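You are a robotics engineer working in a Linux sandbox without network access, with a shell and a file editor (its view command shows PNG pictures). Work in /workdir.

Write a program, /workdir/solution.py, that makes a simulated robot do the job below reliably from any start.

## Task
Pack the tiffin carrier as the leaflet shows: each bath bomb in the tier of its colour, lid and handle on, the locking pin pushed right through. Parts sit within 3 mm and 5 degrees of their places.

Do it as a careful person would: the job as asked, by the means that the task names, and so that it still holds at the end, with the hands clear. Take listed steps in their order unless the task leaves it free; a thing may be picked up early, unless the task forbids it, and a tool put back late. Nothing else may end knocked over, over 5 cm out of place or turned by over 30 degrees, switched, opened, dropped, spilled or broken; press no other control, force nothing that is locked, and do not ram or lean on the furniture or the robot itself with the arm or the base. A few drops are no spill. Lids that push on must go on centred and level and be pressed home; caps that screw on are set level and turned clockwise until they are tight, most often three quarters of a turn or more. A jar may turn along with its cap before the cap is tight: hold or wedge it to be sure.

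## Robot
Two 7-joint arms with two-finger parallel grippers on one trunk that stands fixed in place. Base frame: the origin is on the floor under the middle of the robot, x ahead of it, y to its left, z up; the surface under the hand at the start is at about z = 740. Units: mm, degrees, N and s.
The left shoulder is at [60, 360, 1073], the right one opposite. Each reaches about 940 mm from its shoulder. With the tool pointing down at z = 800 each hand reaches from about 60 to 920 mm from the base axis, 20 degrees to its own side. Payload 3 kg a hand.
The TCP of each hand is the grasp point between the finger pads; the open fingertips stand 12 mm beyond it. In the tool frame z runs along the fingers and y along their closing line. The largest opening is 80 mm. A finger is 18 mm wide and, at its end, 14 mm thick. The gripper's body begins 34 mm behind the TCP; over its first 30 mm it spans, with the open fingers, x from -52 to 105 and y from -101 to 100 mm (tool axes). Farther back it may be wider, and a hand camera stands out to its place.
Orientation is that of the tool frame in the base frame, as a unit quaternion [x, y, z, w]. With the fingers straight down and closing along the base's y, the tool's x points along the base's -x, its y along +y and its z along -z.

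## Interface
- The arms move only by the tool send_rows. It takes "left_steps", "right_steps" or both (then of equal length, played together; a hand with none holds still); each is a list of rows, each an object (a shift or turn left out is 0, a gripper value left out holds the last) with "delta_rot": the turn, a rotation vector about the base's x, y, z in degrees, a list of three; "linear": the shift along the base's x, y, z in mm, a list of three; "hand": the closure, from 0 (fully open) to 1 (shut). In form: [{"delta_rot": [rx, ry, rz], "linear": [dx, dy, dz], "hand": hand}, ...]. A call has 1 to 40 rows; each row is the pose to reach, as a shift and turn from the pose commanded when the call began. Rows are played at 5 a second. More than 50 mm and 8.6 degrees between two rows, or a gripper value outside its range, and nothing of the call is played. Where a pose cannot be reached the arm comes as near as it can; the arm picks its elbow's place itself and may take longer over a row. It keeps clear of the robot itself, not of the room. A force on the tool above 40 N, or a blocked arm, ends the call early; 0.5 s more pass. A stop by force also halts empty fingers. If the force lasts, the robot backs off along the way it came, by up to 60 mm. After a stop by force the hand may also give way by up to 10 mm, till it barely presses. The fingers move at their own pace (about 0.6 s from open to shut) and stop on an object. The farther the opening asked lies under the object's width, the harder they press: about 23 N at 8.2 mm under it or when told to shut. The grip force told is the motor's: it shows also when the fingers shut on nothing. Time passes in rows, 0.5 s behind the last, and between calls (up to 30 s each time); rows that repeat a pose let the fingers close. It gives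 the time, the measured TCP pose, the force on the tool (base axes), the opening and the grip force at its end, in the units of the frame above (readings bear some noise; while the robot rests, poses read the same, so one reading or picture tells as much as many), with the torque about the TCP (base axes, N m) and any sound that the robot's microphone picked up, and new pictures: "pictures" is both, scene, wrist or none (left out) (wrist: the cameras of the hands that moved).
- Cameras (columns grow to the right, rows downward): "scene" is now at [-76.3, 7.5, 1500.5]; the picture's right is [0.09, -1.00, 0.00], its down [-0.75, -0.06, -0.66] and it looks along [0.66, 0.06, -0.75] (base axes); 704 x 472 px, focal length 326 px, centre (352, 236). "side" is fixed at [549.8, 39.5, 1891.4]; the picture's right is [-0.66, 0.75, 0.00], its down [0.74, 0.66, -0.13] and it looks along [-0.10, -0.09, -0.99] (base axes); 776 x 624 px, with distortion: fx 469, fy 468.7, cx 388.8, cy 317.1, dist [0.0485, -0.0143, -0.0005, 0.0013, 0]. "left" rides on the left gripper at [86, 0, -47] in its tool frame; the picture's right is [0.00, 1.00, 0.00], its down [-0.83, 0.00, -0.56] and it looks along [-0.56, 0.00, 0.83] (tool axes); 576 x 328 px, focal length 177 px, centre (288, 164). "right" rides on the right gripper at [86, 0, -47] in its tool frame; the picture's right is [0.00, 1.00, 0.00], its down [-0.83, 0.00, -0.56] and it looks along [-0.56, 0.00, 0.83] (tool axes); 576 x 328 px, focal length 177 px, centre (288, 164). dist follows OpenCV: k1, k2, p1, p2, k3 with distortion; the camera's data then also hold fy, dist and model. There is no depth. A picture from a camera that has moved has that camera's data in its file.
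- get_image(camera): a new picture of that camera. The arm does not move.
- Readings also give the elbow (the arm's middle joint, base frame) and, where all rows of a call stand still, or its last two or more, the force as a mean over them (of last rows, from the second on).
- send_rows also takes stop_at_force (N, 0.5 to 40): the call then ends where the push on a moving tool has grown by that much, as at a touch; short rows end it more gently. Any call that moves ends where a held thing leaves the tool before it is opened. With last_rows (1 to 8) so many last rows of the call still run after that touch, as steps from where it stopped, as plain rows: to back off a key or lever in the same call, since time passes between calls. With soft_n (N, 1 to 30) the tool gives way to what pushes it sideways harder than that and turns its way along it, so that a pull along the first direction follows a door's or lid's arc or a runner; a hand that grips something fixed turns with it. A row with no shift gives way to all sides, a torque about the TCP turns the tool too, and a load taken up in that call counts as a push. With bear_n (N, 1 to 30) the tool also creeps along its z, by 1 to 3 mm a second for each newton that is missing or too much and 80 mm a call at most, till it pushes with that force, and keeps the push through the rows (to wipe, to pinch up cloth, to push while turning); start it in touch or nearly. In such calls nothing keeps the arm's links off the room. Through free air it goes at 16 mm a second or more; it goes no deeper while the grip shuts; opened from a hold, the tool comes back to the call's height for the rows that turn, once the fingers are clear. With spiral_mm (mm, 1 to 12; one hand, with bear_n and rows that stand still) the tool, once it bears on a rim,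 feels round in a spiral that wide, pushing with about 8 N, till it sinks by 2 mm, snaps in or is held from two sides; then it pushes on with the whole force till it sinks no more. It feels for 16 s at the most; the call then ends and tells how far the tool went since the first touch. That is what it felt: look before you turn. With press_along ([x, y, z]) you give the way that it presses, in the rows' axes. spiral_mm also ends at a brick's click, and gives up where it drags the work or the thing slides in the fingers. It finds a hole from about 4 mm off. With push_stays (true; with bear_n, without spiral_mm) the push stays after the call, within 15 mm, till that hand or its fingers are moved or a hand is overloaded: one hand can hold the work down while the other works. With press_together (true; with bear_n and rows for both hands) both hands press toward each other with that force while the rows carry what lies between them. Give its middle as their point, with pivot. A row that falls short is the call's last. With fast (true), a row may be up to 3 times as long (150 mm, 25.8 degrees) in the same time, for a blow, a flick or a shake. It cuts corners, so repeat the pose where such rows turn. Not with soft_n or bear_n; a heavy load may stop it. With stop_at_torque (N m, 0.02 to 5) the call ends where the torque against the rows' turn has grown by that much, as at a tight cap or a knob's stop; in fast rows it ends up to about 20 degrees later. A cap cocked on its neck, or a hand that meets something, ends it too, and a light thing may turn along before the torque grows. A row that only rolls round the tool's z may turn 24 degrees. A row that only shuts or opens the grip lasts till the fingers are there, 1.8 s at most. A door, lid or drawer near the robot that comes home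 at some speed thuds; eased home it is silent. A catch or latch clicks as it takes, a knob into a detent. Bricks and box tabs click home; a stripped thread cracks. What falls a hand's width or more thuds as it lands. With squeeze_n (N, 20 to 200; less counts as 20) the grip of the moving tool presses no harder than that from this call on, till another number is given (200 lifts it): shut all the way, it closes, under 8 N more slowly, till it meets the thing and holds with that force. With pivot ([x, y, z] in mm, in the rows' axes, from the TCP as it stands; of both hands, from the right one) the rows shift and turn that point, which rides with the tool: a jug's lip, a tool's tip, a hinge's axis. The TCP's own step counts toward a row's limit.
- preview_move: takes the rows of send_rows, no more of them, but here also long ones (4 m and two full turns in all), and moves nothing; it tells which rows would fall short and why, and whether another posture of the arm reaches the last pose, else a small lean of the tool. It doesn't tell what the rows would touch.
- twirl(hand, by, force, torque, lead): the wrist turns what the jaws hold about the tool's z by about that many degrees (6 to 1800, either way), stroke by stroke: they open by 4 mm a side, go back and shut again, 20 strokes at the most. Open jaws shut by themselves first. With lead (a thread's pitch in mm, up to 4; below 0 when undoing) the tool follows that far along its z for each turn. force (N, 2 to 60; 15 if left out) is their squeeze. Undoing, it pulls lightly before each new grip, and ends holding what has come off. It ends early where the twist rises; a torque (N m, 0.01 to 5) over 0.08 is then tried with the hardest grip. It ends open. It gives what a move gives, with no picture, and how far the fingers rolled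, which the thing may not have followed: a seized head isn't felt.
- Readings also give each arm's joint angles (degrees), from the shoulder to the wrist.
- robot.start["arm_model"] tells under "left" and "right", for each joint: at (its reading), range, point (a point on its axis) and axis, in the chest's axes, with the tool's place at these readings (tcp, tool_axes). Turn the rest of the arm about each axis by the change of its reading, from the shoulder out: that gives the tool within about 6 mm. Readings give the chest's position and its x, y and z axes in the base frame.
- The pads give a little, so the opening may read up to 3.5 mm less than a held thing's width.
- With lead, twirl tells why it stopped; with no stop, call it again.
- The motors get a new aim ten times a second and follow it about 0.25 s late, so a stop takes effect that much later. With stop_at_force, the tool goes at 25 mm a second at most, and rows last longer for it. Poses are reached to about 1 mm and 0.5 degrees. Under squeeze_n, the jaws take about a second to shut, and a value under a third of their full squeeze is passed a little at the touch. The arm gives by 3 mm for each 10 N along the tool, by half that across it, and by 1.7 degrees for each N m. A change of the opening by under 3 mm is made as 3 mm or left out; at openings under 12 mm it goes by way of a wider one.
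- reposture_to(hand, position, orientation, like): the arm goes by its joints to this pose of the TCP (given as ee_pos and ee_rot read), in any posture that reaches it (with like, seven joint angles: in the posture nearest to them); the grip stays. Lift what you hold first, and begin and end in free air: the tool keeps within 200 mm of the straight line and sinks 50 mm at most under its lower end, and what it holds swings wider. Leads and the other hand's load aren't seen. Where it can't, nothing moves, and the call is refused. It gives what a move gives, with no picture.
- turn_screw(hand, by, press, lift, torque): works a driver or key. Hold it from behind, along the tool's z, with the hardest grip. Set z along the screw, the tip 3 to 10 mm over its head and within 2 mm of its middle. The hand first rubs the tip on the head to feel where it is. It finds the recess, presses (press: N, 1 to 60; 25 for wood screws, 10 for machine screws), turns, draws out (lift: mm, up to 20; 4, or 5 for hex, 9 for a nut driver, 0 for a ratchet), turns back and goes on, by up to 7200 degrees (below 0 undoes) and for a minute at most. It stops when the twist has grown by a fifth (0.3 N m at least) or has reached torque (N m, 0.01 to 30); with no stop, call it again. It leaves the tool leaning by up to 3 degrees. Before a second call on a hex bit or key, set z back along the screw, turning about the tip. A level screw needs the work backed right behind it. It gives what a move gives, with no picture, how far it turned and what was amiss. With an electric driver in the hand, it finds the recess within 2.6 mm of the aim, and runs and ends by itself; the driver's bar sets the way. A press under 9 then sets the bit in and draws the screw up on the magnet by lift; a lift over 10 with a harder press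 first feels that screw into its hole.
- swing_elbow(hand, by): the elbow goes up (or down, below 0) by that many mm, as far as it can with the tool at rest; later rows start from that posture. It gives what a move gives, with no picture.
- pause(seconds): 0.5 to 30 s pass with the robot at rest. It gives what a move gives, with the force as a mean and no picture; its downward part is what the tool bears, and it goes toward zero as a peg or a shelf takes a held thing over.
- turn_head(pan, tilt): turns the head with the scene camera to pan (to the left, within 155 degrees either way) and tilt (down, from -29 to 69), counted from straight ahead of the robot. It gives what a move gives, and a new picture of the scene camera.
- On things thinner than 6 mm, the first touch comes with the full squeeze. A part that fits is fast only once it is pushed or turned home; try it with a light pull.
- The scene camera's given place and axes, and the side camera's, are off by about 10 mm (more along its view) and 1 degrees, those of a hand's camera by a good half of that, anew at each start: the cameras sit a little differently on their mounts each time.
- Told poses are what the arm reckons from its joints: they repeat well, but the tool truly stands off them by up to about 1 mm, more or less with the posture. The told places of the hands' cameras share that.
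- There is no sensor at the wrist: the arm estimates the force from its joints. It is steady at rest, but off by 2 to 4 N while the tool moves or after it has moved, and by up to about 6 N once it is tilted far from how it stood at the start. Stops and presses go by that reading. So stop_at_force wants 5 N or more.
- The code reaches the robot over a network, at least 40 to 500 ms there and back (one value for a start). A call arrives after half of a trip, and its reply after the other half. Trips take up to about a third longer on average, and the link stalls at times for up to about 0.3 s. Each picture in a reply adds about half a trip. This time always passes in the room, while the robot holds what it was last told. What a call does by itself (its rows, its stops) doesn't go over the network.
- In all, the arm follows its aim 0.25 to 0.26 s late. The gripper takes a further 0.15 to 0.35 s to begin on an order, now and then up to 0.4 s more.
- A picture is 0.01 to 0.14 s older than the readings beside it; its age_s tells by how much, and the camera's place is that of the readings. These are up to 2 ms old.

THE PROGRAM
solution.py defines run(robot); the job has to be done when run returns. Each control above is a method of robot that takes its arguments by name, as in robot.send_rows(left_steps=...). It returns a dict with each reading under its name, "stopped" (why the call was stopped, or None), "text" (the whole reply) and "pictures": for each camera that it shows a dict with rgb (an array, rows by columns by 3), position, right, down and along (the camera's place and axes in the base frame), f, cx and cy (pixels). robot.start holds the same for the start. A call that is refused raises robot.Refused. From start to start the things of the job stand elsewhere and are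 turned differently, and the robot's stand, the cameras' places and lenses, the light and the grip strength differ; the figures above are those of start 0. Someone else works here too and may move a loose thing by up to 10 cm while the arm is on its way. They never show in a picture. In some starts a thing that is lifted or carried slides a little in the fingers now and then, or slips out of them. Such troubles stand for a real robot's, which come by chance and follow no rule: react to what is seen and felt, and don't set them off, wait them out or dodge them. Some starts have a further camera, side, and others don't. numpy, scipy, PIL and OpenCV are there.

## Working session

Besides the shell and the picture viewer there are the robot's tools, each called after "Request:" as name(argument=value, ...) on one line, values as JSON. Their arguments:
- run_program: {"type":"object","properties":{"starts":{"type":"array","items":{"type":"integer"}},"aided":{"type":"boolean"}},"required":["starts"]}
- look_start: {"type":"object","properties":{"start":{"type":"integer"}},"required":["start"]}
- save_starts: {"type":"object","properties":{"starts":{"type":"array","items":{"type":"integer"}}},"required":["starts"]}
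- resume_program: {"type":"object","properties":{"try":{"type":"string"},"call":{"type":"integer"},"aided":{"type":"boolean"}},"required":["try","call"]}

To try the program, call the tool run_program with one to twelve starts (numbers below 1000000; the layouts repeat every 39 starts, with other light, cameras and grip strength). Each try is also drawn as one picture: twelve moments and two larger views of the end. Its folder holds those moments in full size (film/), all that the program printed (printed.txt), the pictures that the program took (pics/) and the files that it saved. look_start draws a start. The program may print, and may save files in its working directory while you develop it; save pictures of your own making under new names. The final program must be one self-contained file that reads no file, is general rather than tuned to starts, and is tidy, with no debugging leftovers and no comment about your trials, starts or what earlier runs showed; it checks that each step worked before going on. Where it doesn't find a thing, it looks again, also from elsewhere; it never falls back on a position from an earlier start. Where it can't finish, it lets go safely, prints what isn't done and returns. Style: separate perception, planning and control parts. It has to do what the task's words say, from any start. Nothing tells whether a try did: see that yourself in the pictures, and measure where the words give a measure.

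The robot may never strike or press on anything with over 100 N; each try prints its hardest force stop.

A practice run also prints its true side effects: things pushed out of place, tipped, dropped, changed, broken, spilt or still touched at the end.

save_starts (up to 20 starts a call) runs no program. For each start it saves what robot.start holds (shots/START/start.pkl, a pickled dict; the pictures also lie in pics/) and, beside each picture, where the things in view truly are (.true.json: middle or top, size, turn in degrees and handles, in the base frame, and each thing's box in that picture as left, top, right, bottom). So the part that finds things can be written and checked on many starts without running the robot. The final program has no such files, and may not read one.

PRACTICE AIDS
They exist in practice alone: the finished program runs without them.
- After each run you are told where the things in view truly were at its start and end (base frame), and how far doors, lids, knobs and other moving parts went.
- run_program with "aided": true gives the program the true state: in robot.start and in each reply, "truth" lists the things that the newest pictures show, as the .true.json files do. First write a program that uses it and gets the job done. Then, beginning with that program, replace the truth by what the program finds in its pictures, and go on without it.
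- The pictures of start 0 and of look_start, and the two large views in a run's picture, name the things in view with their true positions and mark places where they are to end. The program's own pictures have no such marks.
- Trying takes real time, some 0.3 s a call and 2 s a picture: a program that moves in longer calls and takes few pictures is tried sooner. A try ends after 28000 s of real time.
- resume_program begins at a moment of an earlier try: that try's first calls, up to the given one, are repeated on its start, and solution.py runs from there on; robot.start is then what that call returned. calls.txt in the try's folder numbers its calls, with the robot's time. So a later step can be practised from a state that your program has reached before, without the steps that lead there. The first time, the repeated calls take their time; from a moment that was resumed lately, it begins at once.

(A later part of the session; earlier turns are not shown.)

```bash
cd /workdir; cat dev/lg.sh; dev/lg.sh 028_start7 310 390 'route' 200
```

```text
#!/bin/bash
# lg.sh run from to : compact log
awk -v a=$2 -v b=$3 '{n=$1; gsub(/[][]/,"",n); if (n+0>=a && n+0<=b) print}' runs/$1/log.txt | sed -E 's/  +/ /g; s/bath //g; s/\[ /[/g; s/ \]/]/g; s/ [0-9.]+s / /; s/@None//g; s/ tilt 0.0//g; s/-0\. /0 /g; s/0\. /0 /g' | grep -v "${4:-slide True}" | cut -c1-${5:-190}
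[310] pic [99] frame [495.9 23. 740.] yaw -176.2 sup 0.55/216 ERR [-0.1 -1. -0.1] -0.2
[310] pic [99] handle@left slip [0.5 -0.3 -1.2 -0.2 0.6 0.1] sup 0.82/90 ERR [-0.7 -0.1 0.3] 0.0
[310] at [-0.5 0 164.7]
[311] grip left 27.0 -> 27.0 0.0
[313] pic [100] frame [496. 22.2 740.] yaw -176.2 sup 0.63/277 ERR [0 -1.8 -0.1] -0.2
[313] track [100] handle@frame [-0.1 -1.2 164.1] yaw -179.6 tilt 1.5 sup 0.79/124 ERR [-1. -0.6 -0.4] 0.2 T2
[313] cpu True ERR [-1. -0.8 0.] -0.2 T2
[313] ADVANCE locking pin None []
[314] grip right 26 -> 26.0 0.0
[316] go left [400 430 1330.] [0.1 0.2] [-12 -33 0 112 0 101 -12] dq 1.0
[319] go right [519. -250 803.] [0.4 0.3] [-25 25 29 138 59 35 37] dq 18.0
[320] pic [101] locking pin [517.7 -197.4 762.1] yaw 91.1 tilt 0.9 sup 0.90/109 ERR [-0.3 0.4 -0.1] 0.1
[321] slide True miss [0.5 0.2 0.1 -0.2 0.2 -0.2] F [-0.2 0.9 -1.]
[322] pic [101, 102] locking pin [517.6 -197.5 762.1] yaw 91.0 tilt 0.9 sup 0.90/236 ERR [-0.2 0.4 -0.1] -0.0
[323] slide True miss [0.4 0.8 -0.2 -0.2 0.1 0.2] F [-0.3 1. -1.9]
[324] grip right 0 -> 13.8 41.3
[326] pic [103] locking pin@right slip [0 0.4 0.8 0.1 -0.6 -0.] sup 0.92/131 ERR [-0.1 0.2 -0.8] -0.2 T1
[326] cpu 4s
[326] ADVANCE locking pin right []
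[331] go right [290 9. 916.] [0.5 0.3] [15 25 65 134 -67 92 -80] dq 68.0
[331] align [190.3 0 176.2]
[332] pic [104] frame [497.6 22.9 740.] yaw -175.9 sup 0.68/178 ERR [1.6 -1.1 -0.1] 0.1
[332] pic [104] locking pin@right slip [0.1 0.5 1.6 0.2 1.6 -0.2] sup 0.82/124 ERR [0.5 2.4 2.7] 3.4 T44
[332] level True locking pin@right slip [0 0.5 1.6 0.2 1.3 -0.2] ERR [0.5 2.2 2.5] 3.2 T44
[333] slide True miss [-0.1 -0.5 -0.1 0.3 0.1 -0.6] F [1. -1.5 -1.6]
[334] pic [105] frame [497.6 23.1 740.] yaw -175.6 sup 0.69/173 ERR [1.6 -0.9 -0.1] 0.4
[334] pic [105] locking pin@right slip [0.7 0.5 1.3 0.3 2.5 -0.3] sup 0.83/128 ERR [0.8 3.5 3.7] 4.6 T45
[334] level True locking pin@right slip [0.6 0.5 1.3 0.4 1.1 -0.3] ERR [0.9 2.4 2.6] 3.7 T45
[335] slide True miss [-0.8 0.1 -0.6 -0.2 -0.3 0.3] F [1.5 -2.3 -1.2]
[336] pic [106] frame [497.8 23. 740.] yaw -175.5 sup 0.70/173 ERR [1.8 -1. -0.1] 0.5
[336] pic [106] locking pin@right slip [1.5 0.6 0.6 0.3 2.9 -0.3] sup 0.79/129 ERR [1.6 5. 4.7] 4.4 T44
[336] level False locking pin@right slip [1.5 0.6 0.6 0.3 2.9 -0.3] ERR [1.6 5. 4.7] 4.4 T44
[337] slide True miss [0.9 0.4 0.2 -0.2 0.6 0.] F [1.1 -1.3 0.5]
[338] pic [107] frame [497.8 22.9 740.] yaw -175.7 sup 0.66/165 ERR [1.8 -1.1 -0.1] 0.3
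[338] pic [107] locking pin@right slip [0.6 0.6 1.4 0.4 2.6 -0.3] sup 0.83/134 ERR [0.7 3.6 3.5] 4.3 T44
[338] level False locking pin@right slip [0.6 0.6 1.4 0.4 2.6 -0.3] ERR [0.7 3.6 3.5] 4.3 T44
[339] slide True miss [0.3 -0.4 0.1 0.4 -0.2 0.1] F [0.9 -0.4 -1.2]
[340] pic [108] frame [497.9 22.6 740.] yaw -175.8 sup 0.66/166 ERR [1.9 -1.4 -0.1] 0.2
[340] pic [108] locking pin@right slip [1. 0.7 1.2 0.3 2.3 -0.3] sup 0.85/130 ERR [0.7 3.6 4.] 3.9 T45
[340] level False locking pin@right slip [1. 0.7 1.2 0.3 2.3 -0.3] ERR [0.7 3.6 4.] 3.9 T45
[340] left [0.2 -0.5 -0.1 0.5 -0.3 0.3]
[341] slide True miss [-0.3 -0.8 0.4 0.3 -0.2 0.1] F [-0.7 -1.5 0.]
[342] pic [109] frame [497.7 23.1 740.] yaw -175.4 sup 0.72/197 ERR [1.7 -0.9 -0.1] 0.6
[342] pic [109] locking pin@right slip [1.1 0.7 1.2 0.3 2.4 -0.3] sup 0.81/134 ERR [1.3 4.2 3.9] 4.1 T45
[342] at [174.7 -1.4 176.1]
[343] slide True miss [0.5 0 0.3 0.4 -0.1 0.3] F [-2.6 -2.2 1.4]
[344] TRUEMOVE frame [496. 24. 834. 4. 0.] -> [509. 24. 834. 7. 0.] tool [322.5 10.6 916.]
[344] pic [110] frame [510.9 23.5 740.] yaw -172.8 sup 0.70/203 ERR [1.9 -0.5 -0.1] 0.2
[344] pic [110] locking pin@right slip [0.6 0.5 1.5 0.2 2. -0.2] sup 0.75/137 ERR [1.3 2.7 3.4] 3.4 T45
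[344] at [171.7 -8.8 175.7]
[344] TROUBLE the locking pin is caught
[345] slide True miss [-0.4 -0.2 0.2 0.4 -0.1 0.1] F [1.3 -1.3 -0.8]
[345] ADVANCE locking pin right []
[349] go right [305. -2. 916.] [0.5 0.4] [11 22 65 136 -68 88 -84] dq 68.0
[349] align [190.3 0 176.2]
[350] pic [111] frame [510.4 23.8 740.] yaw -172.5 sup 0.66/165 ERR [1.4 -0.2 -0.1] 0.5
[350] pic [111] locking pin@right slip [0.8 0.5 1.2 0 1.6 -0.1] sup 0.79/126 ERR [0.8 3.1 3.7] 3.4 T45
[350] level False locking pin@right slip [0.8 0.5 1.2 0 1.6 -0.1] ERR [0.8 3.1 3.7] 3.4 T45
[351] slide True miss [-0.4 -0.6 -0.2 -0.2 -0.2 -0.3] F [1.7 -1.4 -1.6]
[352] pic [112] frame [510.3 23.6 740.] yaw -172.5 sup 0.66/168 ERR [1.3 -0.4 -0.1] 0.5
[352] pic [112] locking pin@right slip [-0.1 0.7 0.7 -0.4 -4.2 0.2] sup 0.85/126 ERR [0 -1.9 -1.1] -0.7 T44
[352] level False locking pin@right slip [-0.1 0.7 0.7 -0.4 -4.2 0.2] ERR [0 -1.9 -1.1] -0.7 T44
[352] TROUBLE the locking pin isn't over its place
[353] slide True miss [0 -0.2 0.2 0 0 0.] F [1.8 -1.3 -2.4]
[353] ADVANCE locking pin right []
[356] go right [306. -2. 916.] [0.7 0.1] [10 22 68 139 -74 87 -82] dq 71.0
[356] align [190.3 0 176.2]
[357] pic [113] frame [510.9 23.5 740.] yaw -172.9 sup 0.68/210 ERR [1.9 -0.5 -0.1] 0.1
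[357] pic [113] locking pin@right slip [0.4 1. 0.6 0 -0.1 -0.1] sup 0.75/119 ERR [0.5 1.4 2.4] 2.7 T44
[357] level True locking pin@right slip [0.4 1. 0.6 0 -2.6 -0.1] ERR [0.9 -0.6 0.4] 0.9 T44
[358] slide True miss [-0.1 0.1 -0.4 -0.1 -0.1 -0.] F [1.1 -0.8 -2.2]
[359] pic [114] frame [510.7 24. 740.] yaw -172.8 sup 0.69/197 ERR [1.7 0 -0.1] 0.2
[359] pic [114] locking pin@right slip [0.1 0.5 0.7 -0.2 -4.1 0.1] sup 0.83/116 ERR [0.7 -2.3 -1.] -1.1 T44
[359] level True locking pin@right slip [0.1 0.5 0.7 -0.2 -0.8 0.1] ERR [0.4 0.4 1.7] 1.2 T44
[360] slide True miss [-0.2 -0.2 0 -0.1 0.2 0.3] F [1.4 -0.8 -1.4]
[361] pic [115] frame [510.9 23.7 740.] yaw -172.4 sup 0.66/188 ERR [1.9 -0.3 -0.2] 0.6
[361] pic [115] locking pin@right slip [-0.2 1. 1.1 -0.1 -2.8 0.1] sup 0.82/120 ERR [0.9 -1.9 -0.3] 0.6 T44
[361] level True locking pin@right slip [-0.1 1. 1.1 -0.1 1. 0.1] ERR [0.6 1.1 2.8] 3.2 T44
[362] slide True miss [-0.2 0.5 0 0 0.1 0.1] F [1.5 -0.9 0.1]
[363] pic [116] frame [510.7 24. 740.] yaw -172.3 sup 0.66/180 ERR [1.7 0 -0.1] 0.7
[363] pic [116] locking pin@right slip [-0.4 0.5 0.9 -0.2 -1.2 0.1] sup 0.84/121 ERR [-0.2 0.1 1.3] 0.9 T44
[363] level True locking pin@right slip [-0.3 0.5 1. -0.2 3. 0.1] ERR [-0.6 3.5 4.8] 3.9 T44
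[364] slide True miss [0.6 -0.2 0.4 0 -0.3 -0.3] F [0.1 -1.9 -1.6]
[365] pic [117] frame [510.7 23.5 740.] yaw -172.5 sup 0.69/163 ERR [1.7 -0.5 -0.1] 0.5
[365] pic [117] locking pin@right slip [-0.1 1. 1.4 0.3 4. -0.2] sup 0.83/131 ERR [0.1 4.6 5.] 5.1 T45
[365] level False locking pin@right slip [-0.1 1. 1.4 0.3 4. -0.2] ERR [0.1 4.6 5.] 5.1 T45
[366] slide True miss [-0.3 0.1 0.2 0.2 0.2 -0.1] F [0.8 -1.8 -0.3]
[367] pic [118] frame [510.4 23.4 740.] yaw -172.8 sup 0.65/161 ERR [1.4 -0.6 -0.1] 0.2
[367] pic [118] locking pin@right slip [0.1 0.7 1.5 0.4 3.6 -0.3] sup 0.85/134 ERR [1. 4.3 4.5] 5.3 T45
[367] level True locking pin@right slip [-0.2 0.7 1.5 0.5 -5. -0.3] ERR [1. -2.8 -2.4] -0.8 T45
[367] TROUBLE the locking pin isn't over its place
[368] slide True miss [-0.3 -0.6 -0.6 0 0 0.] F [1.6 -1.1 -0.5]
[368] ADVANCE locking pin right []
[373] go right [305. -1. 917.] [0.6 0.3] [-36 -23 111 142 -47 56 -96] dq 115.0
[373] align [190.3 0 176.2]
[374] pic [119] frame [511. 23.6 740.] yaw -172.6 sup 0.67/207 ERR [2. -0.4 -0.1] 0.4
[374] pic [119] locking pin@right slip [-0.1 0.4 1.1 -0.3 -3.8 0.2] sup 0.91/113 ERR [0.5 -1.7 -0.6] -0.4 T45
[374] level True locking pin@right slip [-0.1 0.4 1.1 -0.3 -2.3 0.2] ERR [0.3 -0.4 0.6] 0.7 T45
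[375] slide True miss [-0.2 0.3 0 0 -0.1 -0.] F [1.9 -0.3 -0.5]
[376] pic [120] frame [510.9 23.6 740.] yaw -172.9 sup 0.71/198 ERR [1.9 -0.4 -0.1] 0.1
[376] pic [120] locking pin@right slip [-2.7 -0.3 2.2 -1. -6.5 0.4] sup 0.87/120 ERR [-0.6 -6.1 -5.] -3.0 T44
[376] level True locking pin@right slip [-2.4 -0.3 2.5 -1. 1. 0.5] ERR [-0.9 0 1.1] 2.3 T44
[377] slide True miss [0.2 -0.2 0.1 0 0 0.2] F [1.1 -1.6 -0.1]
[378] pic [121] frame [510.7 23.7 740.] yaw -172.3 sup 0.68/183 ERR [1.7 -0.3 -0.1] 0.7
[378] pic [121] locking pin@right slip [-3.3 0.5 2.4 -0.8 -5. 0.2] sup 0.88/124 ERR [-1. -5.3 -3.9] -1.9 T44
[378] level True locking pin@right slip [-2.9 0.5 2.9 -0.7 3. 0.2] ERR [-0.9 1.1 2.5] 3.6 T44
[379] slide True miss [0.2 0.5 -0.1 -0.1 0.1 0.1] F [1. -0.7 -1.1]
[380] pic [122] frame [510.4 23.7 740.] yaw -172.4 sup 0.69/173 ERR [1.4 -0.3 -0.1] 0.6
[380] pic [122] locking pin@right slip [-3.4 1.3 2.7 -0.2 0 -0.2] sup 0.83/139 ERR [-0.8 -1.4 -0.1] 2.1 T44
[380] level False locking pin@right slip [-3.4 1.3 2.7 -0.2 0 -0.2] ERR [-0.8 -1.4 -0.1] 2.1 T44
[381] slide True miss [-0.4 -0.2 0 -0.2 -0.4 -0.] F [1.4 -1.4 -0.5]
[382] pic [123] frame [510.6 24. 740.] yaw -172.4 sup 0.68/192 ERR [1.6 0 -0.1] 0.6
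[382] pic [123] locking pin@right slip [-3.3 1. 2.6 0 1.3 -0.3] sup 0.82/122 ERR [-0.5 -0.2 0.6] 3.8 T44
[382] level True locking pin@right slip [-3.2 1. 2.6 0 1.5 -0.3] ERR [-0.5 -0.1 0.7] 3.9 T44
[383] slide True miss [0.9 0.1 0.3 0.2 0 -0.3] F [0.8 -0.9 -1.9]
[384] pic [124] frame [510.5 23.8 740.] yaw -172.2 sup 0.68/185 ERR [1.5 -0.2 -0.1] 0.8
[384] pic [124] locking pin@right slip [-3.2 1.3 3. 0.2 3. -0.5] sup 0.80/133 ERR [-1.5 0.9 1.9] 5.2 T45
[384] level True locking pin@right slip [-3.2 1.3 3. 0.2 3. -0.5] ERR [-1.5 0.9 1.9] 5.2 T45
[385] slide True miss [-1.1 -0.1 0.2 0.1 0.4 0.2] F [0.9 -1. -1.7]
[385] TROUBLE the locking pin isn't over its place
[386] slide True miss [-1. -0.5 0.6 0.1 0.4 0.2] F [1.9 -0.9 -1.4]
[386] ADVANCE locking pin right []
[386] TROUBLE there is no way to put the locking pin down
[386] ADVANCE locking pin right []
[386] TROUBLE there is no way to put the locking pin down
[386] ADVANCE locking pin right []
[386] TROUBLE there is no way to put the locking pin down
[386] ADVANCE locking pin right []
[386] TROUBLE there is no way to put the locking pin down
[386] ADVANCE locking pin right []
[386] TROUBLE there is no way to put the locking pin down
[386] ADVANCE locking pin right []
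[386] TROUBLE there is no way to put the locking pin down
[386] ADVANCE locking pin right []
[386] TROUBLE there is no way to put the locking pin down
[386] ADVANCE locking pin right []
[386] TROUBLE there is no way to put the locking pin down
[386] ADVANCE locking pin right []
[386] TROUBLE there is no way to put the locking pin down
[386] ADVANCE locking pin right []
[386] TROUBLE there is no way to put the locking pin down
[386] ADVANCE locking pin right []
[386] TROUBLE there is no way to put the locking pin down
[386] ADVANCE locking pin right []
[386] TROUBLE there is no way to put the locking pin down
[386] ADVANCE locking pin right []
[386] TROUBLE there is no way to put the locking pin down
[386] ADVANCE locking pin right []
[386] TROUBLE there is no way to put the locking pin down
[386] ADVANCE locking pin right []
[386] TROUBLE there is no way to put the locking pin down
[386] TROUBLE there is no way to put the locking pin down
[386] TROUBLE there is no way to put the locking pin down
[386] TROUBLE there is no way to put the locking pin down
```

```bash
cd /workdir; dev/lg.sh 028_start16 305 362 'route' 200
```

```text
[305] pic [95] frame [548.8 11.2 740.] yaw 11.3 sup 0.89/78 ERR [-0.2 -0.8 -0.1] -0.7
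[305] pic [95] handle@right slip [0.4 -0.8 -0.4 0 -0.4 0.3] sup 0.80/177 ERR [1.5 -2. -0.4] -0.0 T1
[305] left [0.3 0.2 -0.4 0.1 0.1 0.3]
[306] slide True miss [-0.4 0.6 -0.3 0 0.2 0.1] F [-1.9 0.5 -0.2]
[307] pic [96] frame [548.5 11.4 740.] yaw 11.0 sup 0.81/81 ERR [-0.5 -0.6 -0.1] -1.0
[307] pic [96] handle@right slip [0.3 -0.4 -0.6 0 -0.4 0.3] sup 0.80/178 ERR [1. -1.2 0.8] -0.0 T1
[307] at [0.5 -0.8 180.2]
[308] slide True miss [-0.1 0.2 -0.7 0 0.6 0.2] F [-2.1 1.1 2.9]
[309] pic [97] frame [548.4 11.4 740.] yaw 11.2 sup 0.82/72 ERR [0.4 -0.6 -0.1] 0.2
[309] pic [97] handle@right slip [0.3 -0.7 -0.3 0.1 -0.5 0.2] sup 0.76/175 ERR [1. -1.1 0.2] -0.1
[309] at [0.7 -0.6 164.6]
[310] grip right 19.3 -> 19.3 0.1
[312] pic [98] frame [548.8 11.1 740.] yaw 11.0 sup 0.85/333 ERR [0.8 -0.9 -0.1] 0.0
[312] track [98] handle@frame [0.1 -0.7 165.4] yaw 0.1 tilt 1.4 sup 0.94/189 ERR [0.6 -1.8 0.9] 0.1 T1
[312] cpu True ERR [0.8 -1.9 0.] 0.0 T1
[312] ADVANCE locking pin None []
[313] grip right 26 -> 26.2 0.0
[317] go right [551. -245. 804.] [0.6 0.3] [-37 32 42 135 54 24 46] dq 30.0
[318] pic [99] locking pin [557.3 -193.6 762.3] yaw 83.1 tilt 0.5 sup 0.89/103 ERR [0.3 0.9 -0.3] 0.1
[319] slide True miss [0.5 0.3 0.2 0 0.2 0.4] F [0.6 -0.1 -0.7]
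[320] pic [99, 100] locking pin [557.2 -193.6 762.3] yaw 83.1 tilt 0.5 sup 0.90/224 ERR [0.3 0.9 -0.3] 0.1
[321] slide True miss [0.3 0.3 -0.2 -0.1 0.1 0.4] F [1.6 -0.2 -0.9]
[322] grip right 0 -> 13.9 27.0
[324] pic [101] locking pin@right slip [0 0 0.7 0.1 0 -0.] sup 0.91/122 ERR [0.2 0.3 0.2] -0.3 T1
[324] cpu 10s
[324] ADVANCE locking pin right []
[329] go right [346. -28. 917.] [0.5 0.4] [-10 34 81 141 -84 95 -85] dq 83.0
[329] align [-190.3 0 176.2]
[330] pic [102] frame [549.9 11.9 740.] yaw 11.5 sup 0.64/186 ERR [1.9 -0.1 -0.1] 0.5
[330] pic [102] locking pin@right slip [0 0.4 0.3 0.1 0.4 -0.1] sup 0.78/124 ERR [1.1 -0.2 1.5] 1.0 T44
[330] level True locking pin@right slip [0 0.4 0.3 0.1 2.7 -0.1] ERR [0.7 1.6 3.3] 2.6 T44
[331] slide True miss [0.6 -0.7 0 -0.1 0 -0.] F [-1.6 0.5 0.6]
[332] pic [103] frame [549.9 12.2 740.] yaw 11.5 sup 0.67/180 ERR [1.9 0.2 -0.1] 0.5
[332] pic [103] locking pin@right slip [0.3 0.6 1.2 0.4 4.1 -0.3] sup 0.78/123 ERR [1.3 2.6 3.8] 3.8 T44
[332] level True locking pin@right slip [0.2 0.6 1.3 0.4 -1.4 -0.2] ERR [2. -1.9 -0.7] -0.1 T44
[333] slide True miss [0.2 0.4 0.1 0.2 -0.1 0.1] F [-1.3 1.5 0.3]
[334] pic [104] frame [550.3 12. 740.] yaw 11.7 sup 0.67/198 ERR [2.3 0 -0.1] 0.7
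[334] pic [104] locking pin@right slip [-0.1 0.8 0.5 -0.1 -2.6 0.1] sup 0.77/120 ERR [1.7 -2.7 -1.3] -1.8 T44
[334] level True locking pin@right slip [-0.1 0.8 0.5 -0.1 1. 0.1] ERR [1.1 0.2 1.6] 0.8 T44
[335] slide True miss [-0.1 -0.2 0.1 -0.5 0.4 -0.2] F [-1.4 1.4 -0.5]
[336] pic [105] frame [550.1 12.2 740.] yaw 11.6 sup 0.66/192 ERR [2.1 0.2 -0.1] 0.6
[336] pic [105] locking pin@right slip [0 0.5 1.1 0.1 0.4 0.] sup 0.76/119 ERR [1.4 -0.4 0.7] 0.5 T43
[336] level True locking pin@right slip [0 0.5 1.1 0.1 1.7 0.] ERR [1.1 0.7 1.8] 1.4 T43
[337] slide True miss [0.4 0.6 -0.5 0.1 -0.5 0.1] F [-0.9 0.9 -0.8]
[338] pic [106] frame [550.3 12. 740.] yaw 11.5 sup 0.65/181 ERR [2.3 0 -0.1] 0.5
[338] pic [106] locking pin@right slip [-0.1 0.5 0.9 0.1 0.6 -0.] sup 0.76/120 ERR [1.1 -0.6 1.3] 0.7 T44
[338] level True locking pin@right slip [0 0.5 0.9 0.1 3.7 -0.] ERR [0.6 1.9 3.9] 3.0 T44
[339] slide True miss [-0.3 0.1 0.5 0.1 0.5 -0.3] F [-2.7 0.6 -0.7]
[340] pic [107] frame [550.1 12. 740.] yaw 11.4 sup 0.66/173 ERR [2.1 0 -0.1] 0.4
[340] pic [107] locking pin@right slip [0.2 0.7 1.2 0.7 7. -0.4] sup 0.77/128 ERR [0.6 5.2 5.4] 5.6 T44
[340] level True locking pin@right slip [0.1 0.7 1.2 0.7 -0.9 -0.4] ERR [1.8 -1.2 -1.1] -0.1 T44
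[341] slide True miss [0.3 0.2 0 -0.1 -0.4 0.1] F [-2.6 0.7 -0.1]
[341] TROUBLE the locking pin isn't over its place
[342] slide True miss [-0.5 0 0.2 -0.1 -0.4 0.1] F [-2.1 1.1 -1.3]
[342] ADVANCE locking pin right []
[347] go right [347. -28. 916.] [0.3 0.3] [-9 33 80 142 -85 94 -84] dq 83.0
[347] align [-190.3 0 176.2]
[348] pic [108] frame [550.5 12.1 740.] yaw 11.6 sup 0.65/197 ERR [2.5 0.1 -0.1] 0.6
[348] pic [108] locking pin@right slip [0 0.6 0.9 0.4 1.1 -0.1] sup 0.80/119 ERR [1.8 -0.2 0.9] 1.8 T44
[348] level True locking pin@right slip [0 0.6 0.9 0.4 -0.1 -0.1] ERR [2. -1.1 -0.1] 1.0 T44
[349] slide True miss [-0.1 -0.5 -0.9 -0.2 0.2 -0.1] F [-2.5 1.1 -0.6]
[350] pic [109] frame [550.3 12.1 740.] yaw 11.7 sup 0.64/192 ERR [2.3 0.1 -0.1] 0.7
[350] pic [109] locking pin@right slip [0.1 0.4 0.7 0.1 0.5 0.1] sup 0.79/119 ERR [0.9 -0.1 1.] 0.7 T44
[350] level True locking pin@right slip [0.1 0.4 0.7 0.1 1.1 0.1] ERR [0.8 0.4 1.5] 1.2 T44
[351] slide True miss [-0.2 -0.3 0.5 0.2 -0.1 0.2] F [-2.5 1.4 -0.5]
[352] pic [110] frame [550.2 12. 740.] yaw 11.7 sup 0.65/189 ERR [2.2 0 -0.1] 0.7
[352] pic [110] locking pin@right slip [-0.1 0.7 0.6 0.1 -0.3 0.1] sup 0.75/121 ERR [1. -0.6 0.6] 0.6 T44
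[352] level True locking pin@right slip [0 0.7 0.6 0.1 2.7 0.1] ERR [0.6 1.8 3.] 2.7 T44
[353] slide True miss [0.2 0.5 0.4 -0.1 0 -0.1] F [-1.9 0.9 -0.5]
[354] pic [111] frame [550.3 12. 740.] yaw 11.6 sup 0.69/174 ERR [2.3 0 -0.1] 0.6
[354] pic [111] locking pin@right slip [-0.1 0.8 0.8 0.3 2.3 0.] sup 0.73/125 ERR [1.7 0.7 2.2] 2.6 T44
[354] level True locking pin@right slip [-0.2 0.8 0.8 0.3 -0.3 0.] ERR [2. -1.4 0.2] 0.8 T44
[355] slide True miss [0.1 0.1 -0.1 0.2 0.1 -0.] F [-2.7 1.5 -1.3]
[356] pic [112] frame [550.3 11.9 740.] yaw 11.6 sup 0.65/190 ERR [2.3 -0.1 -0.1] 0.6
[356] pic [112] locking pin@right slip [-0.1 0.8 0.8 0.1 -0.1 0.1] sup 0.78/119 ERR [1.6 -1.3 0.7] 0.5 T44
[356] level True locking pin@right slip [-0.1 0.8 0.8 0.1 1.4 0.1] ERR [1.3 -0.1 1.9] 1.6 T44
[357] slide True miss [0.1 -0.6 -0.3 -0.6 0.2 0.1] F [-1.9 2.1 -0.6]
[358] pic [113] frame [550.2 12.2 740.] yaw 11.6 sup 0.66/187 ERR [2.2 0.2 -0.1] 0.6
[358] pic [113] locking pin@right slip [-0.2 0.7 0.9 0.2 0.7 0.1] sup 0.75/123 ERR [0.8 -0.4 1.1] 1.1 T44
[358] level True locking pin@right slip [-0.2 0.7 0.9 0.2 2.7 0.1] ERR [0.5 1.2 2.7] 2.5 T44
[359] slide True miss [-0.5 0.6 -0.5 0.2 -0.2 0.1] F [-1.7 1.4 -1.1]
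[359] TROUBLE the locking pin isn't over its place
[360] slide True miss [0 0.7 -0.2 0.2 -0.2 0.1] F [-2. 0.6 -1.2]
[360] ADVANCE locking pin right []
```

```bash
cd /workdir; cat dev/show.py; cat dev/t_pin.py; python dev/show.py 028_start16 102 103 104 105 106 107 sc=4 cols=3 box=228,0,348,150 raw=1
```

```text
# show.py run index[:thing,thing] ... [opts sc=2 cols=3 when=after full=1 raw=1]
exec(open('/workdir/dev/common.py').read())
def restore(sc,eyes,st):
    by={t.name:t for t in sc.things}; by.update({'None':None,'left':'left','right':'right'})
    for n,(par,po) in st['things'].items(): by[n].parent,by[n].pose,by[n].gripped=by[par],po,po
    for h,(c,hu) in st['eyes'].items(): eyes[h].correction,eyes[h].table_hues=c,hu
    return by
def load(run,i,when='after',sc=None,eyes=None):
    RR=pickle.load(open(f'runs/{run}/views.pkl','rb')); R=RR[i-1]
    fs=sorted((f for f in glob.glob(f'runs/{run}/pics/*.png') if re.search('left|right',f) and '/000_' not in f),key=lambda f:int(f.split('/')[-1].split('_')[0])); f=fs[i-1-len(RR)]
    if sc is None:
        sc=Scene(); eyes={h:Eye() for h in HANDS}; restore(sc,eyes,R.get(when,R['before']))
    j=json.load(open(f.replace('.png','.json'))); j['rgb']=np.array(Image.open(f).convert('RGB'))
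    return View(j,eyes[R['hand']],R['hand'],R['tools'],R['openings']),sc,eyes
def named(sc,n): return [t for t in sc.things if all(w in t.name for w in n.split('_'))][0]
if __name__=='__main__' and 'show' in sys.argv[0]:
    o=dict(a.split('=') for a in sys.argv[2:] if '=' in a); ims=[]
    for a in sys.argv[2:]:
        if '=' in a: continue
        i,*n=a.split(':'); v,sc,_=load(sys.argv[1],int(i),o.get('when','after'))
        th=[named(sc,x) for x in n[0].split(',')] if n else sc.known()
        if 'raw' in o: th=[]
        im=overlay(v,sc,th,sc=float(o.get('sc',2)),full=not n or 'full' in o,gain=float(o.get('gain',1.3)))
        if 'box' in o: im=im.crop([float(x)*float(o.get('sc',2)) for x in o['box'].split(',')])
        ImageDraw.Draw(im).text((2,2),i,fill=(255,255,0)); ims.append(im)
    sheet(ims,int(o.get('cols',3)))
exec(open('/workdir/dev/t_plan.py').read())
for a in sys.argv[1:]:
    if 'r' in a:
        n=int(a[1:]); rng=np.random.default_rng(n); rig,sc,pl=setup(n%39); disturb(sc,rng,sc.frame if n%2 else sc.pin)
    else: rig,sc,pl=setup(int(a))
    p=sc.frame.pose.copy()
    print(a,p[:2,3].round(),round(bearing(p[:,0])),plan_all(rig,sc,pl,lambda st: st.part is sc.pin),end=' ; ',flush=True)
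```

View /workdir/dev/m0.png

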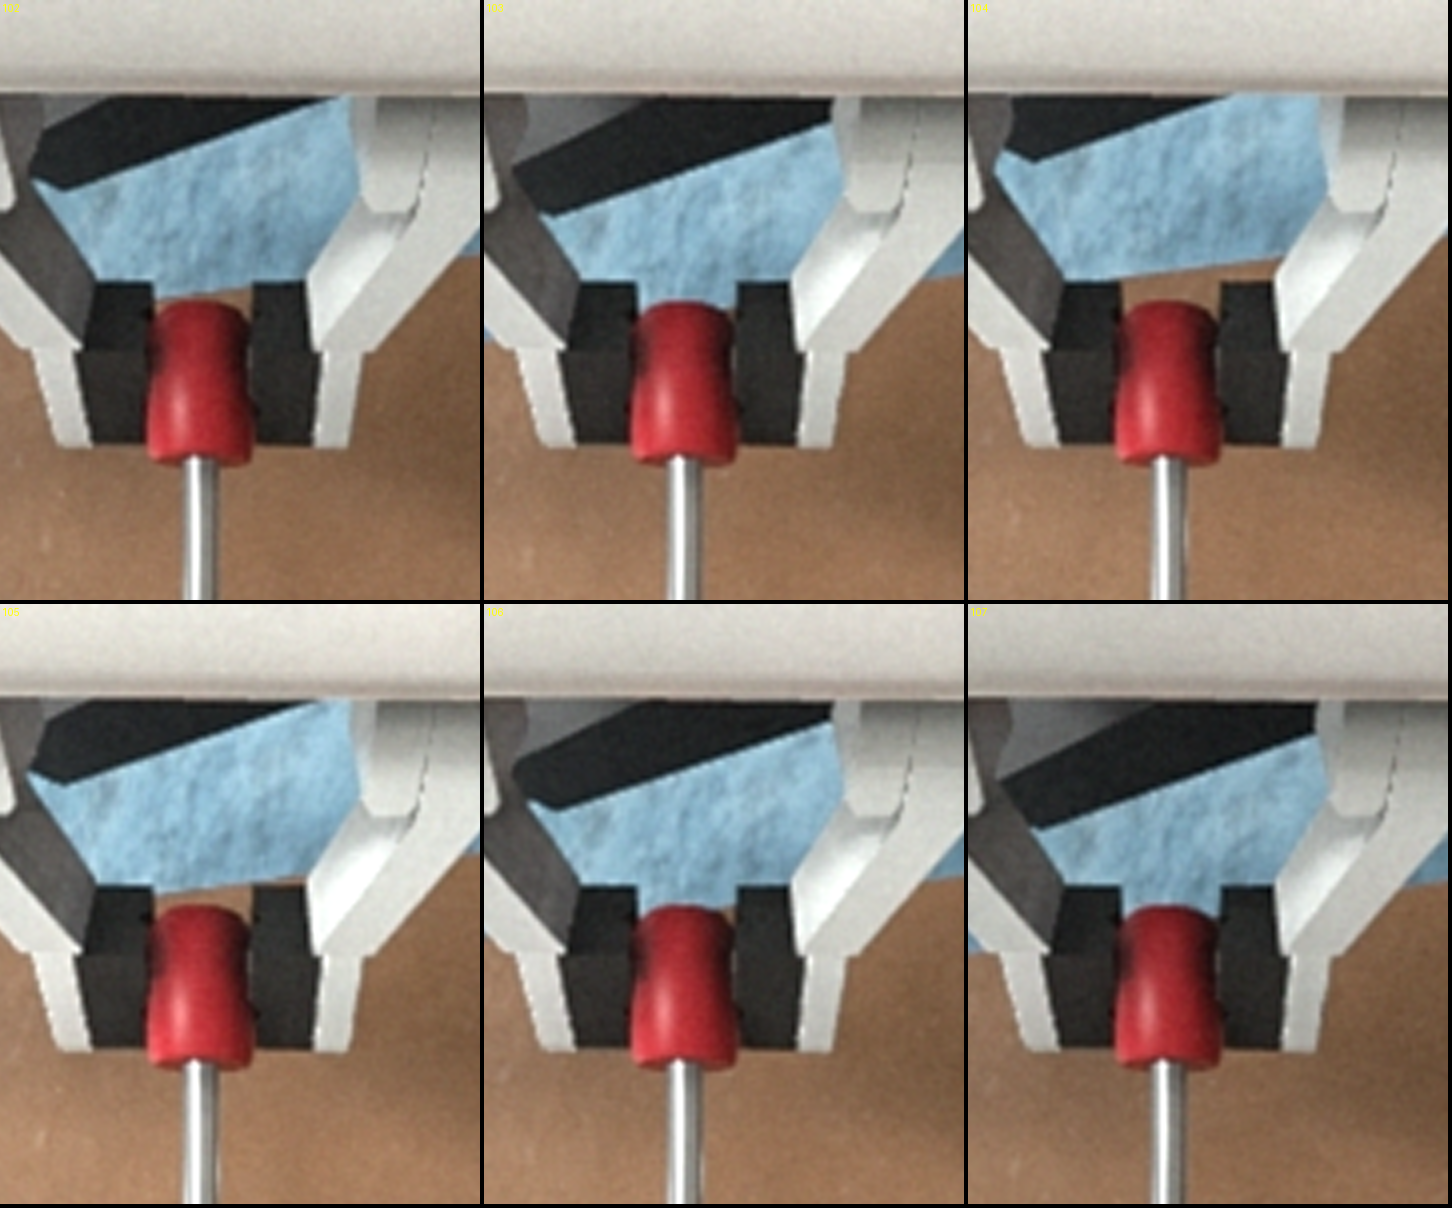

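```bash
cd /workdir; python dev/show.py 028_start16 102 103 104 105 106 107 sc=6 cols=6 box=260,250,300,328 raw=1; cp dev/m0.png dev/m1.png;  python dev/show.py 028_start7 104 105 106 111 112 113 sc=6 cols=6 box=268,250,308,328 raw=1; python -c "
from PIL import Image
a=Image.open('dev/m1.png');b=Image.open('dev/m0.png');c=Image.new('RGB',(a.width,a.height+b.height));c.paste(a,(0,0));c.paste(b,(0,a.height));c.save('dev/m0.png')"
```

```text
(no output)
```

View /workdir/dev/m0.png

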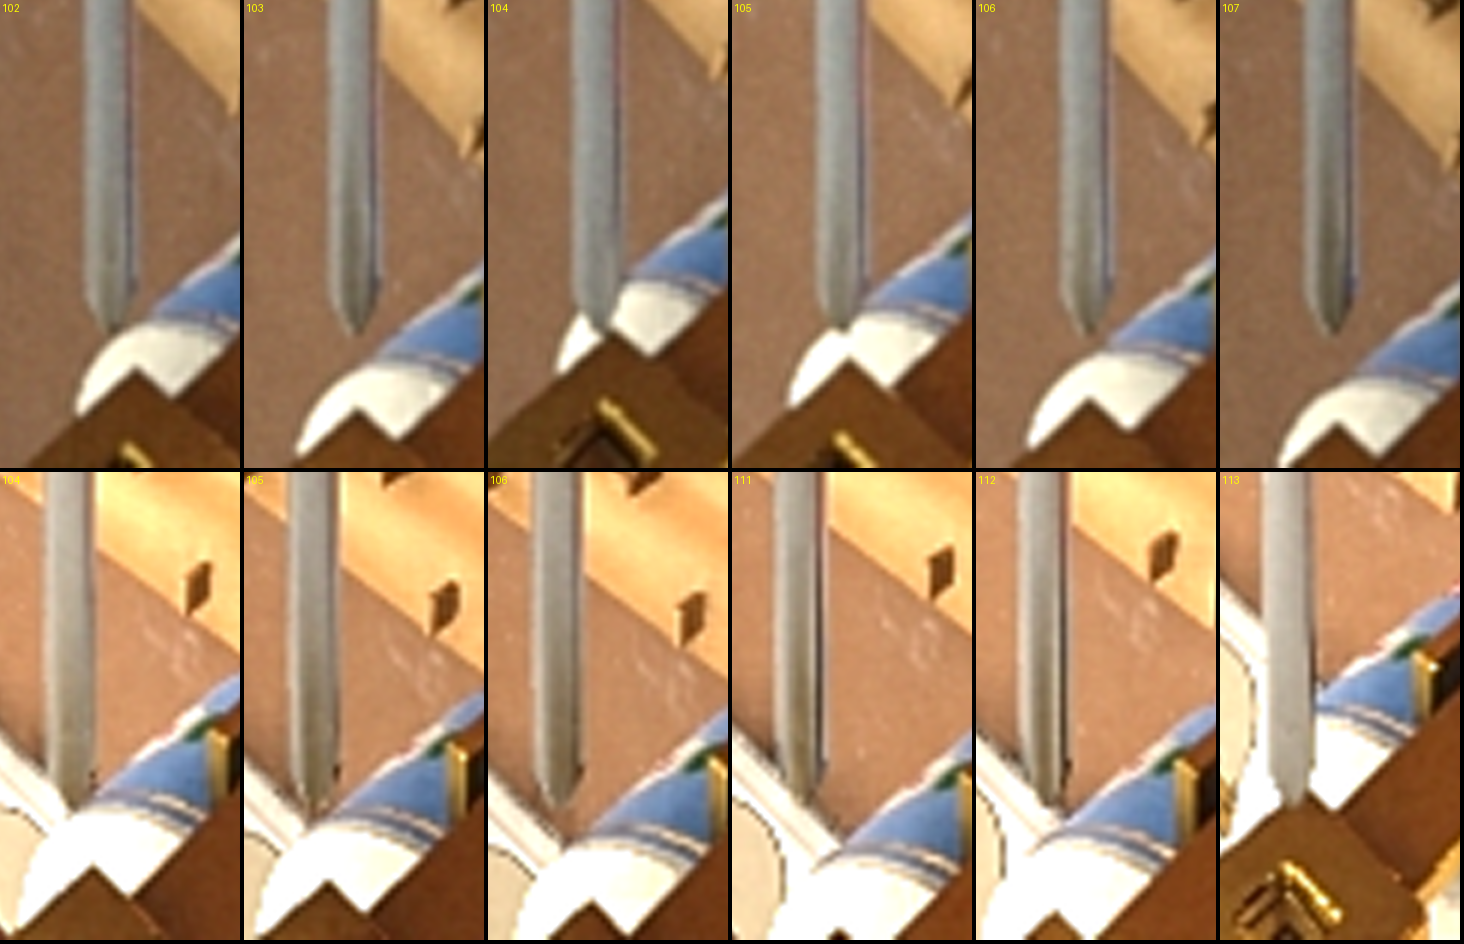

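```bash
cd /workdir; dev/lg.sh 028_start24 64 126 'XXX' 200 | cut -c1-170 | head -90
```

```text
[67] go left [384. 189. 817.] [0.2 0.4] [6 6 19 162 -10 13 75] dq 22.0
[68] survey [-5. -1.9 0.8 -0.1 0 0.1] [-4.2 -4.8 -8.1 0.6 -0.1 0.1] 
[68] ADVANCE green bomb None []
[69] grip left 62 -> 61.9 0.0
[69] route left [385. 190 817.] [385. 190 967.] [388. -102. 1033.] [388. -102. 813.]
[73] go left [388. -102. 813.] [0.6 0.1] [38 29 16 123 -15 30 -60] dq 17.0
[74] pic [21] green bomb [387.7 -101.4 740.] yaw 94.7 sup 0.92/67 ERR [-0.3 0.6 -0.8]
[75] slide True miss [-0.7 0.4 -0.3 0.1 -0.1 -0.1] F [1.6 0.7 -1.5]
[76] pic [21, 22] green bomb [387.9 -101.2 740.] yaw 94.8 sup 0.95/143 ERR [-0.1 0.8 -0.8]
[77] STOPPED send_rows stopped in row 8 (left hand): the arm was blocked (hand on something outside); the command
[77] slide False miss [-4.5 5.7 -12. 0.9 0.8 0.1] F [1.3 0.3 -1.6]
[78] TROUBLE the hand met something on its way to the green bomb
[78] ADVANCE green bomb None []
[79] grip left 62 -> 61.9 0.1
[79] route left [387. -102. 812.] [387. -102. 962.] [388. -101. 963.] [388. -101. 813.]
[83] go left [388. -101. 813.] [0.4 0.1] [44 28 10 123 -9 29 16] dq 11.0
[84] pic [23] green bomb [388.4 -102.7 740.] yaw 94.8 sup 0.87/66 ERR [-0.6 0.3 -0.8]
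[85] slide True miss [0.1 -0.1 -0.4 0 0 0.] F [2.6 0.3 -1.]
[86] pic [23, 24] green bomb [388.3 -102.8 740.] yaw 93.9 sup 0.87/142 ERR [-0.7 0.2 -0.8]
[87] STOPPED send_rows stopped in row 8 (left hand): the arm was blocked (hand on something outside); the command
[87] slide False miss [-3.1 5.6 -8.9 0.8 0.7 -0.1] F [0.8 1. -0.9]
[88] TROUBLE the hand met something on its way to the green bomb
[88] ADVANCE green bomb None []
[89] grip left 62 -> 61.9 0.1
[89] route left [388. -101. 812.] [388. -101. 962.] [388. -103. 963.] [388. -103. 813.]
[92] go left [388. -103. 813.] [0.3 0.3] [41 28 13 123 -12 30 -4] dq 13.0
[93] pic [25] green bomb [388.5 -102.9 740.] yaw 93.4 sup 0.89/67 ERR [-0.5 0.1 -0.8]
[94] slide True miss [-0.2 -0.6 0.1 -0.1 -0.1 -0.] F [0 -0.4 -2.4]
[95] pic [25, 26] green bomb [388.7 -102.9 740.] yaw 92.3 sup 0.93/144 ERR [-0.3 0.1 -0.8]
[96] STOPPED send_rows stopped in row 8 (left hand): the arm was blocked (hand on something outside); the command
[96] slide False miss [-4. 5.3 -10.4 0.7 0.6 -0.1] F [0.7 0.2 -0.7]
[97] TROUBLE the hand met something on its way to the green bomb
[97] ADVANCE green bomb None []
[98] grip left 62 -> 61.9 0.1
[98] route left [388. -103. 813.] [388. -103. 963.] [389. -103. 1033.] [389. -103. 813.]
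[103] go left [389. -103. 813.] [0.7 0.1] [31 30 22 122 -21 31 -158] dq 23.0
[104] pic [27] green bomb [389. -102.7 740.] yaw 92.5 sup 0.88/67 ERR [0 0.3 -0.8]
[105] slide True miss [0.1 0.9 -0.7 0 0 0.1] F [-0.7 0.8 -1.5]
[106] pic [27, 28] green bomb [389.4 -102.7 740.] yaw 91.7 sup 0.85/144 ERR [0.4 0.3 -0.8]
[107] STOPPED send_rows stopped in row 8 (left hand): the arm was blocked (hand on something outside); the command
[107] slide False miss [-3.9 4.8 -11.9 0.7 0.7 -0.2] F [0.9 -0.6 -1.4]
[108] TROUBLE the hand met something on its way to the green bomb
[108] ADVANCE green bomb None []
[109] grip left 62 -> 61.9 0.1
[109] route left [389. -103. 812.] [389. -103. 1032.] [389. -103. 903.] [389. -103. 813.]
[114] go left [389. -103. 813.] [0.5 0.4] [44 28 10 123 -10 30 13] dq 11.0
[115] pic [29] green bomb [388.7 -103.1 740.] yaw 91.9 sup 0.88/67 ERR [-0.3 -0.1 -0.8]
[116] slide True miss [0.4 0.5 -0.1 -0.2 0.2 0.3] F [2.2 0.8 0.1]
[117] pic [29, 30] green bomb [388.7 -103. 740.] yaw 91.2 sup 0.87/144 ERR [-0.3 0 -0.8]
[118] slide True miss [-2.3 5.7 -8.1 0.6 0.5 0.2] F [1. 1.3 -2.]
[119] STOPPED send_rows stopped in row 1 (left hand): the arm was blocked (hand on something outside); the command
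[119] grip left 0 -> 47.6 35.3
[121] FIND_IN_HAND green bomb True
[121] pic [31] green bomb@left slip [11.3 -1. 3. -0.6 -17. -4.5] sup 0.39/72 ERR [-2.3 2.1 4.7]
[121] cpu 2s
[121] ADVANCE green bomb left []
[121] route left [392. -108. 801.] [392. -108. 891.] [409. -147. 793.]
[122] TROUBLE the left arm fell short
[122] ADVANCE green bomb left []
[122] route left [395. -114. 900.] [409. -147. 793.]
[123] TROUBLE the left arm fell short
[123] ADVANCE green bomb left []
[123] route left [412. -153. 801.] [409. -147. 793.]
[124] TROUBLE the left arm fell short
[124] ADVANCE green bomb left []
[124] route left [412. -153. 801.] [409. -147. 793.]
[125] TROUBLE the left arm fell short
[125] ADVANCE green bomb left []
[125] route left [412. -153. 801.] [412. -153. 891.] [491. 4. 943.] [491. 4. 793.]
[126] TROUBLE the left arm fell short
[126] ADVANCE green bomb left []
[126] route left [415. -158. 899.] [415. -158. 939.] [491. 4. 883.] [491. 4. 793.]
```

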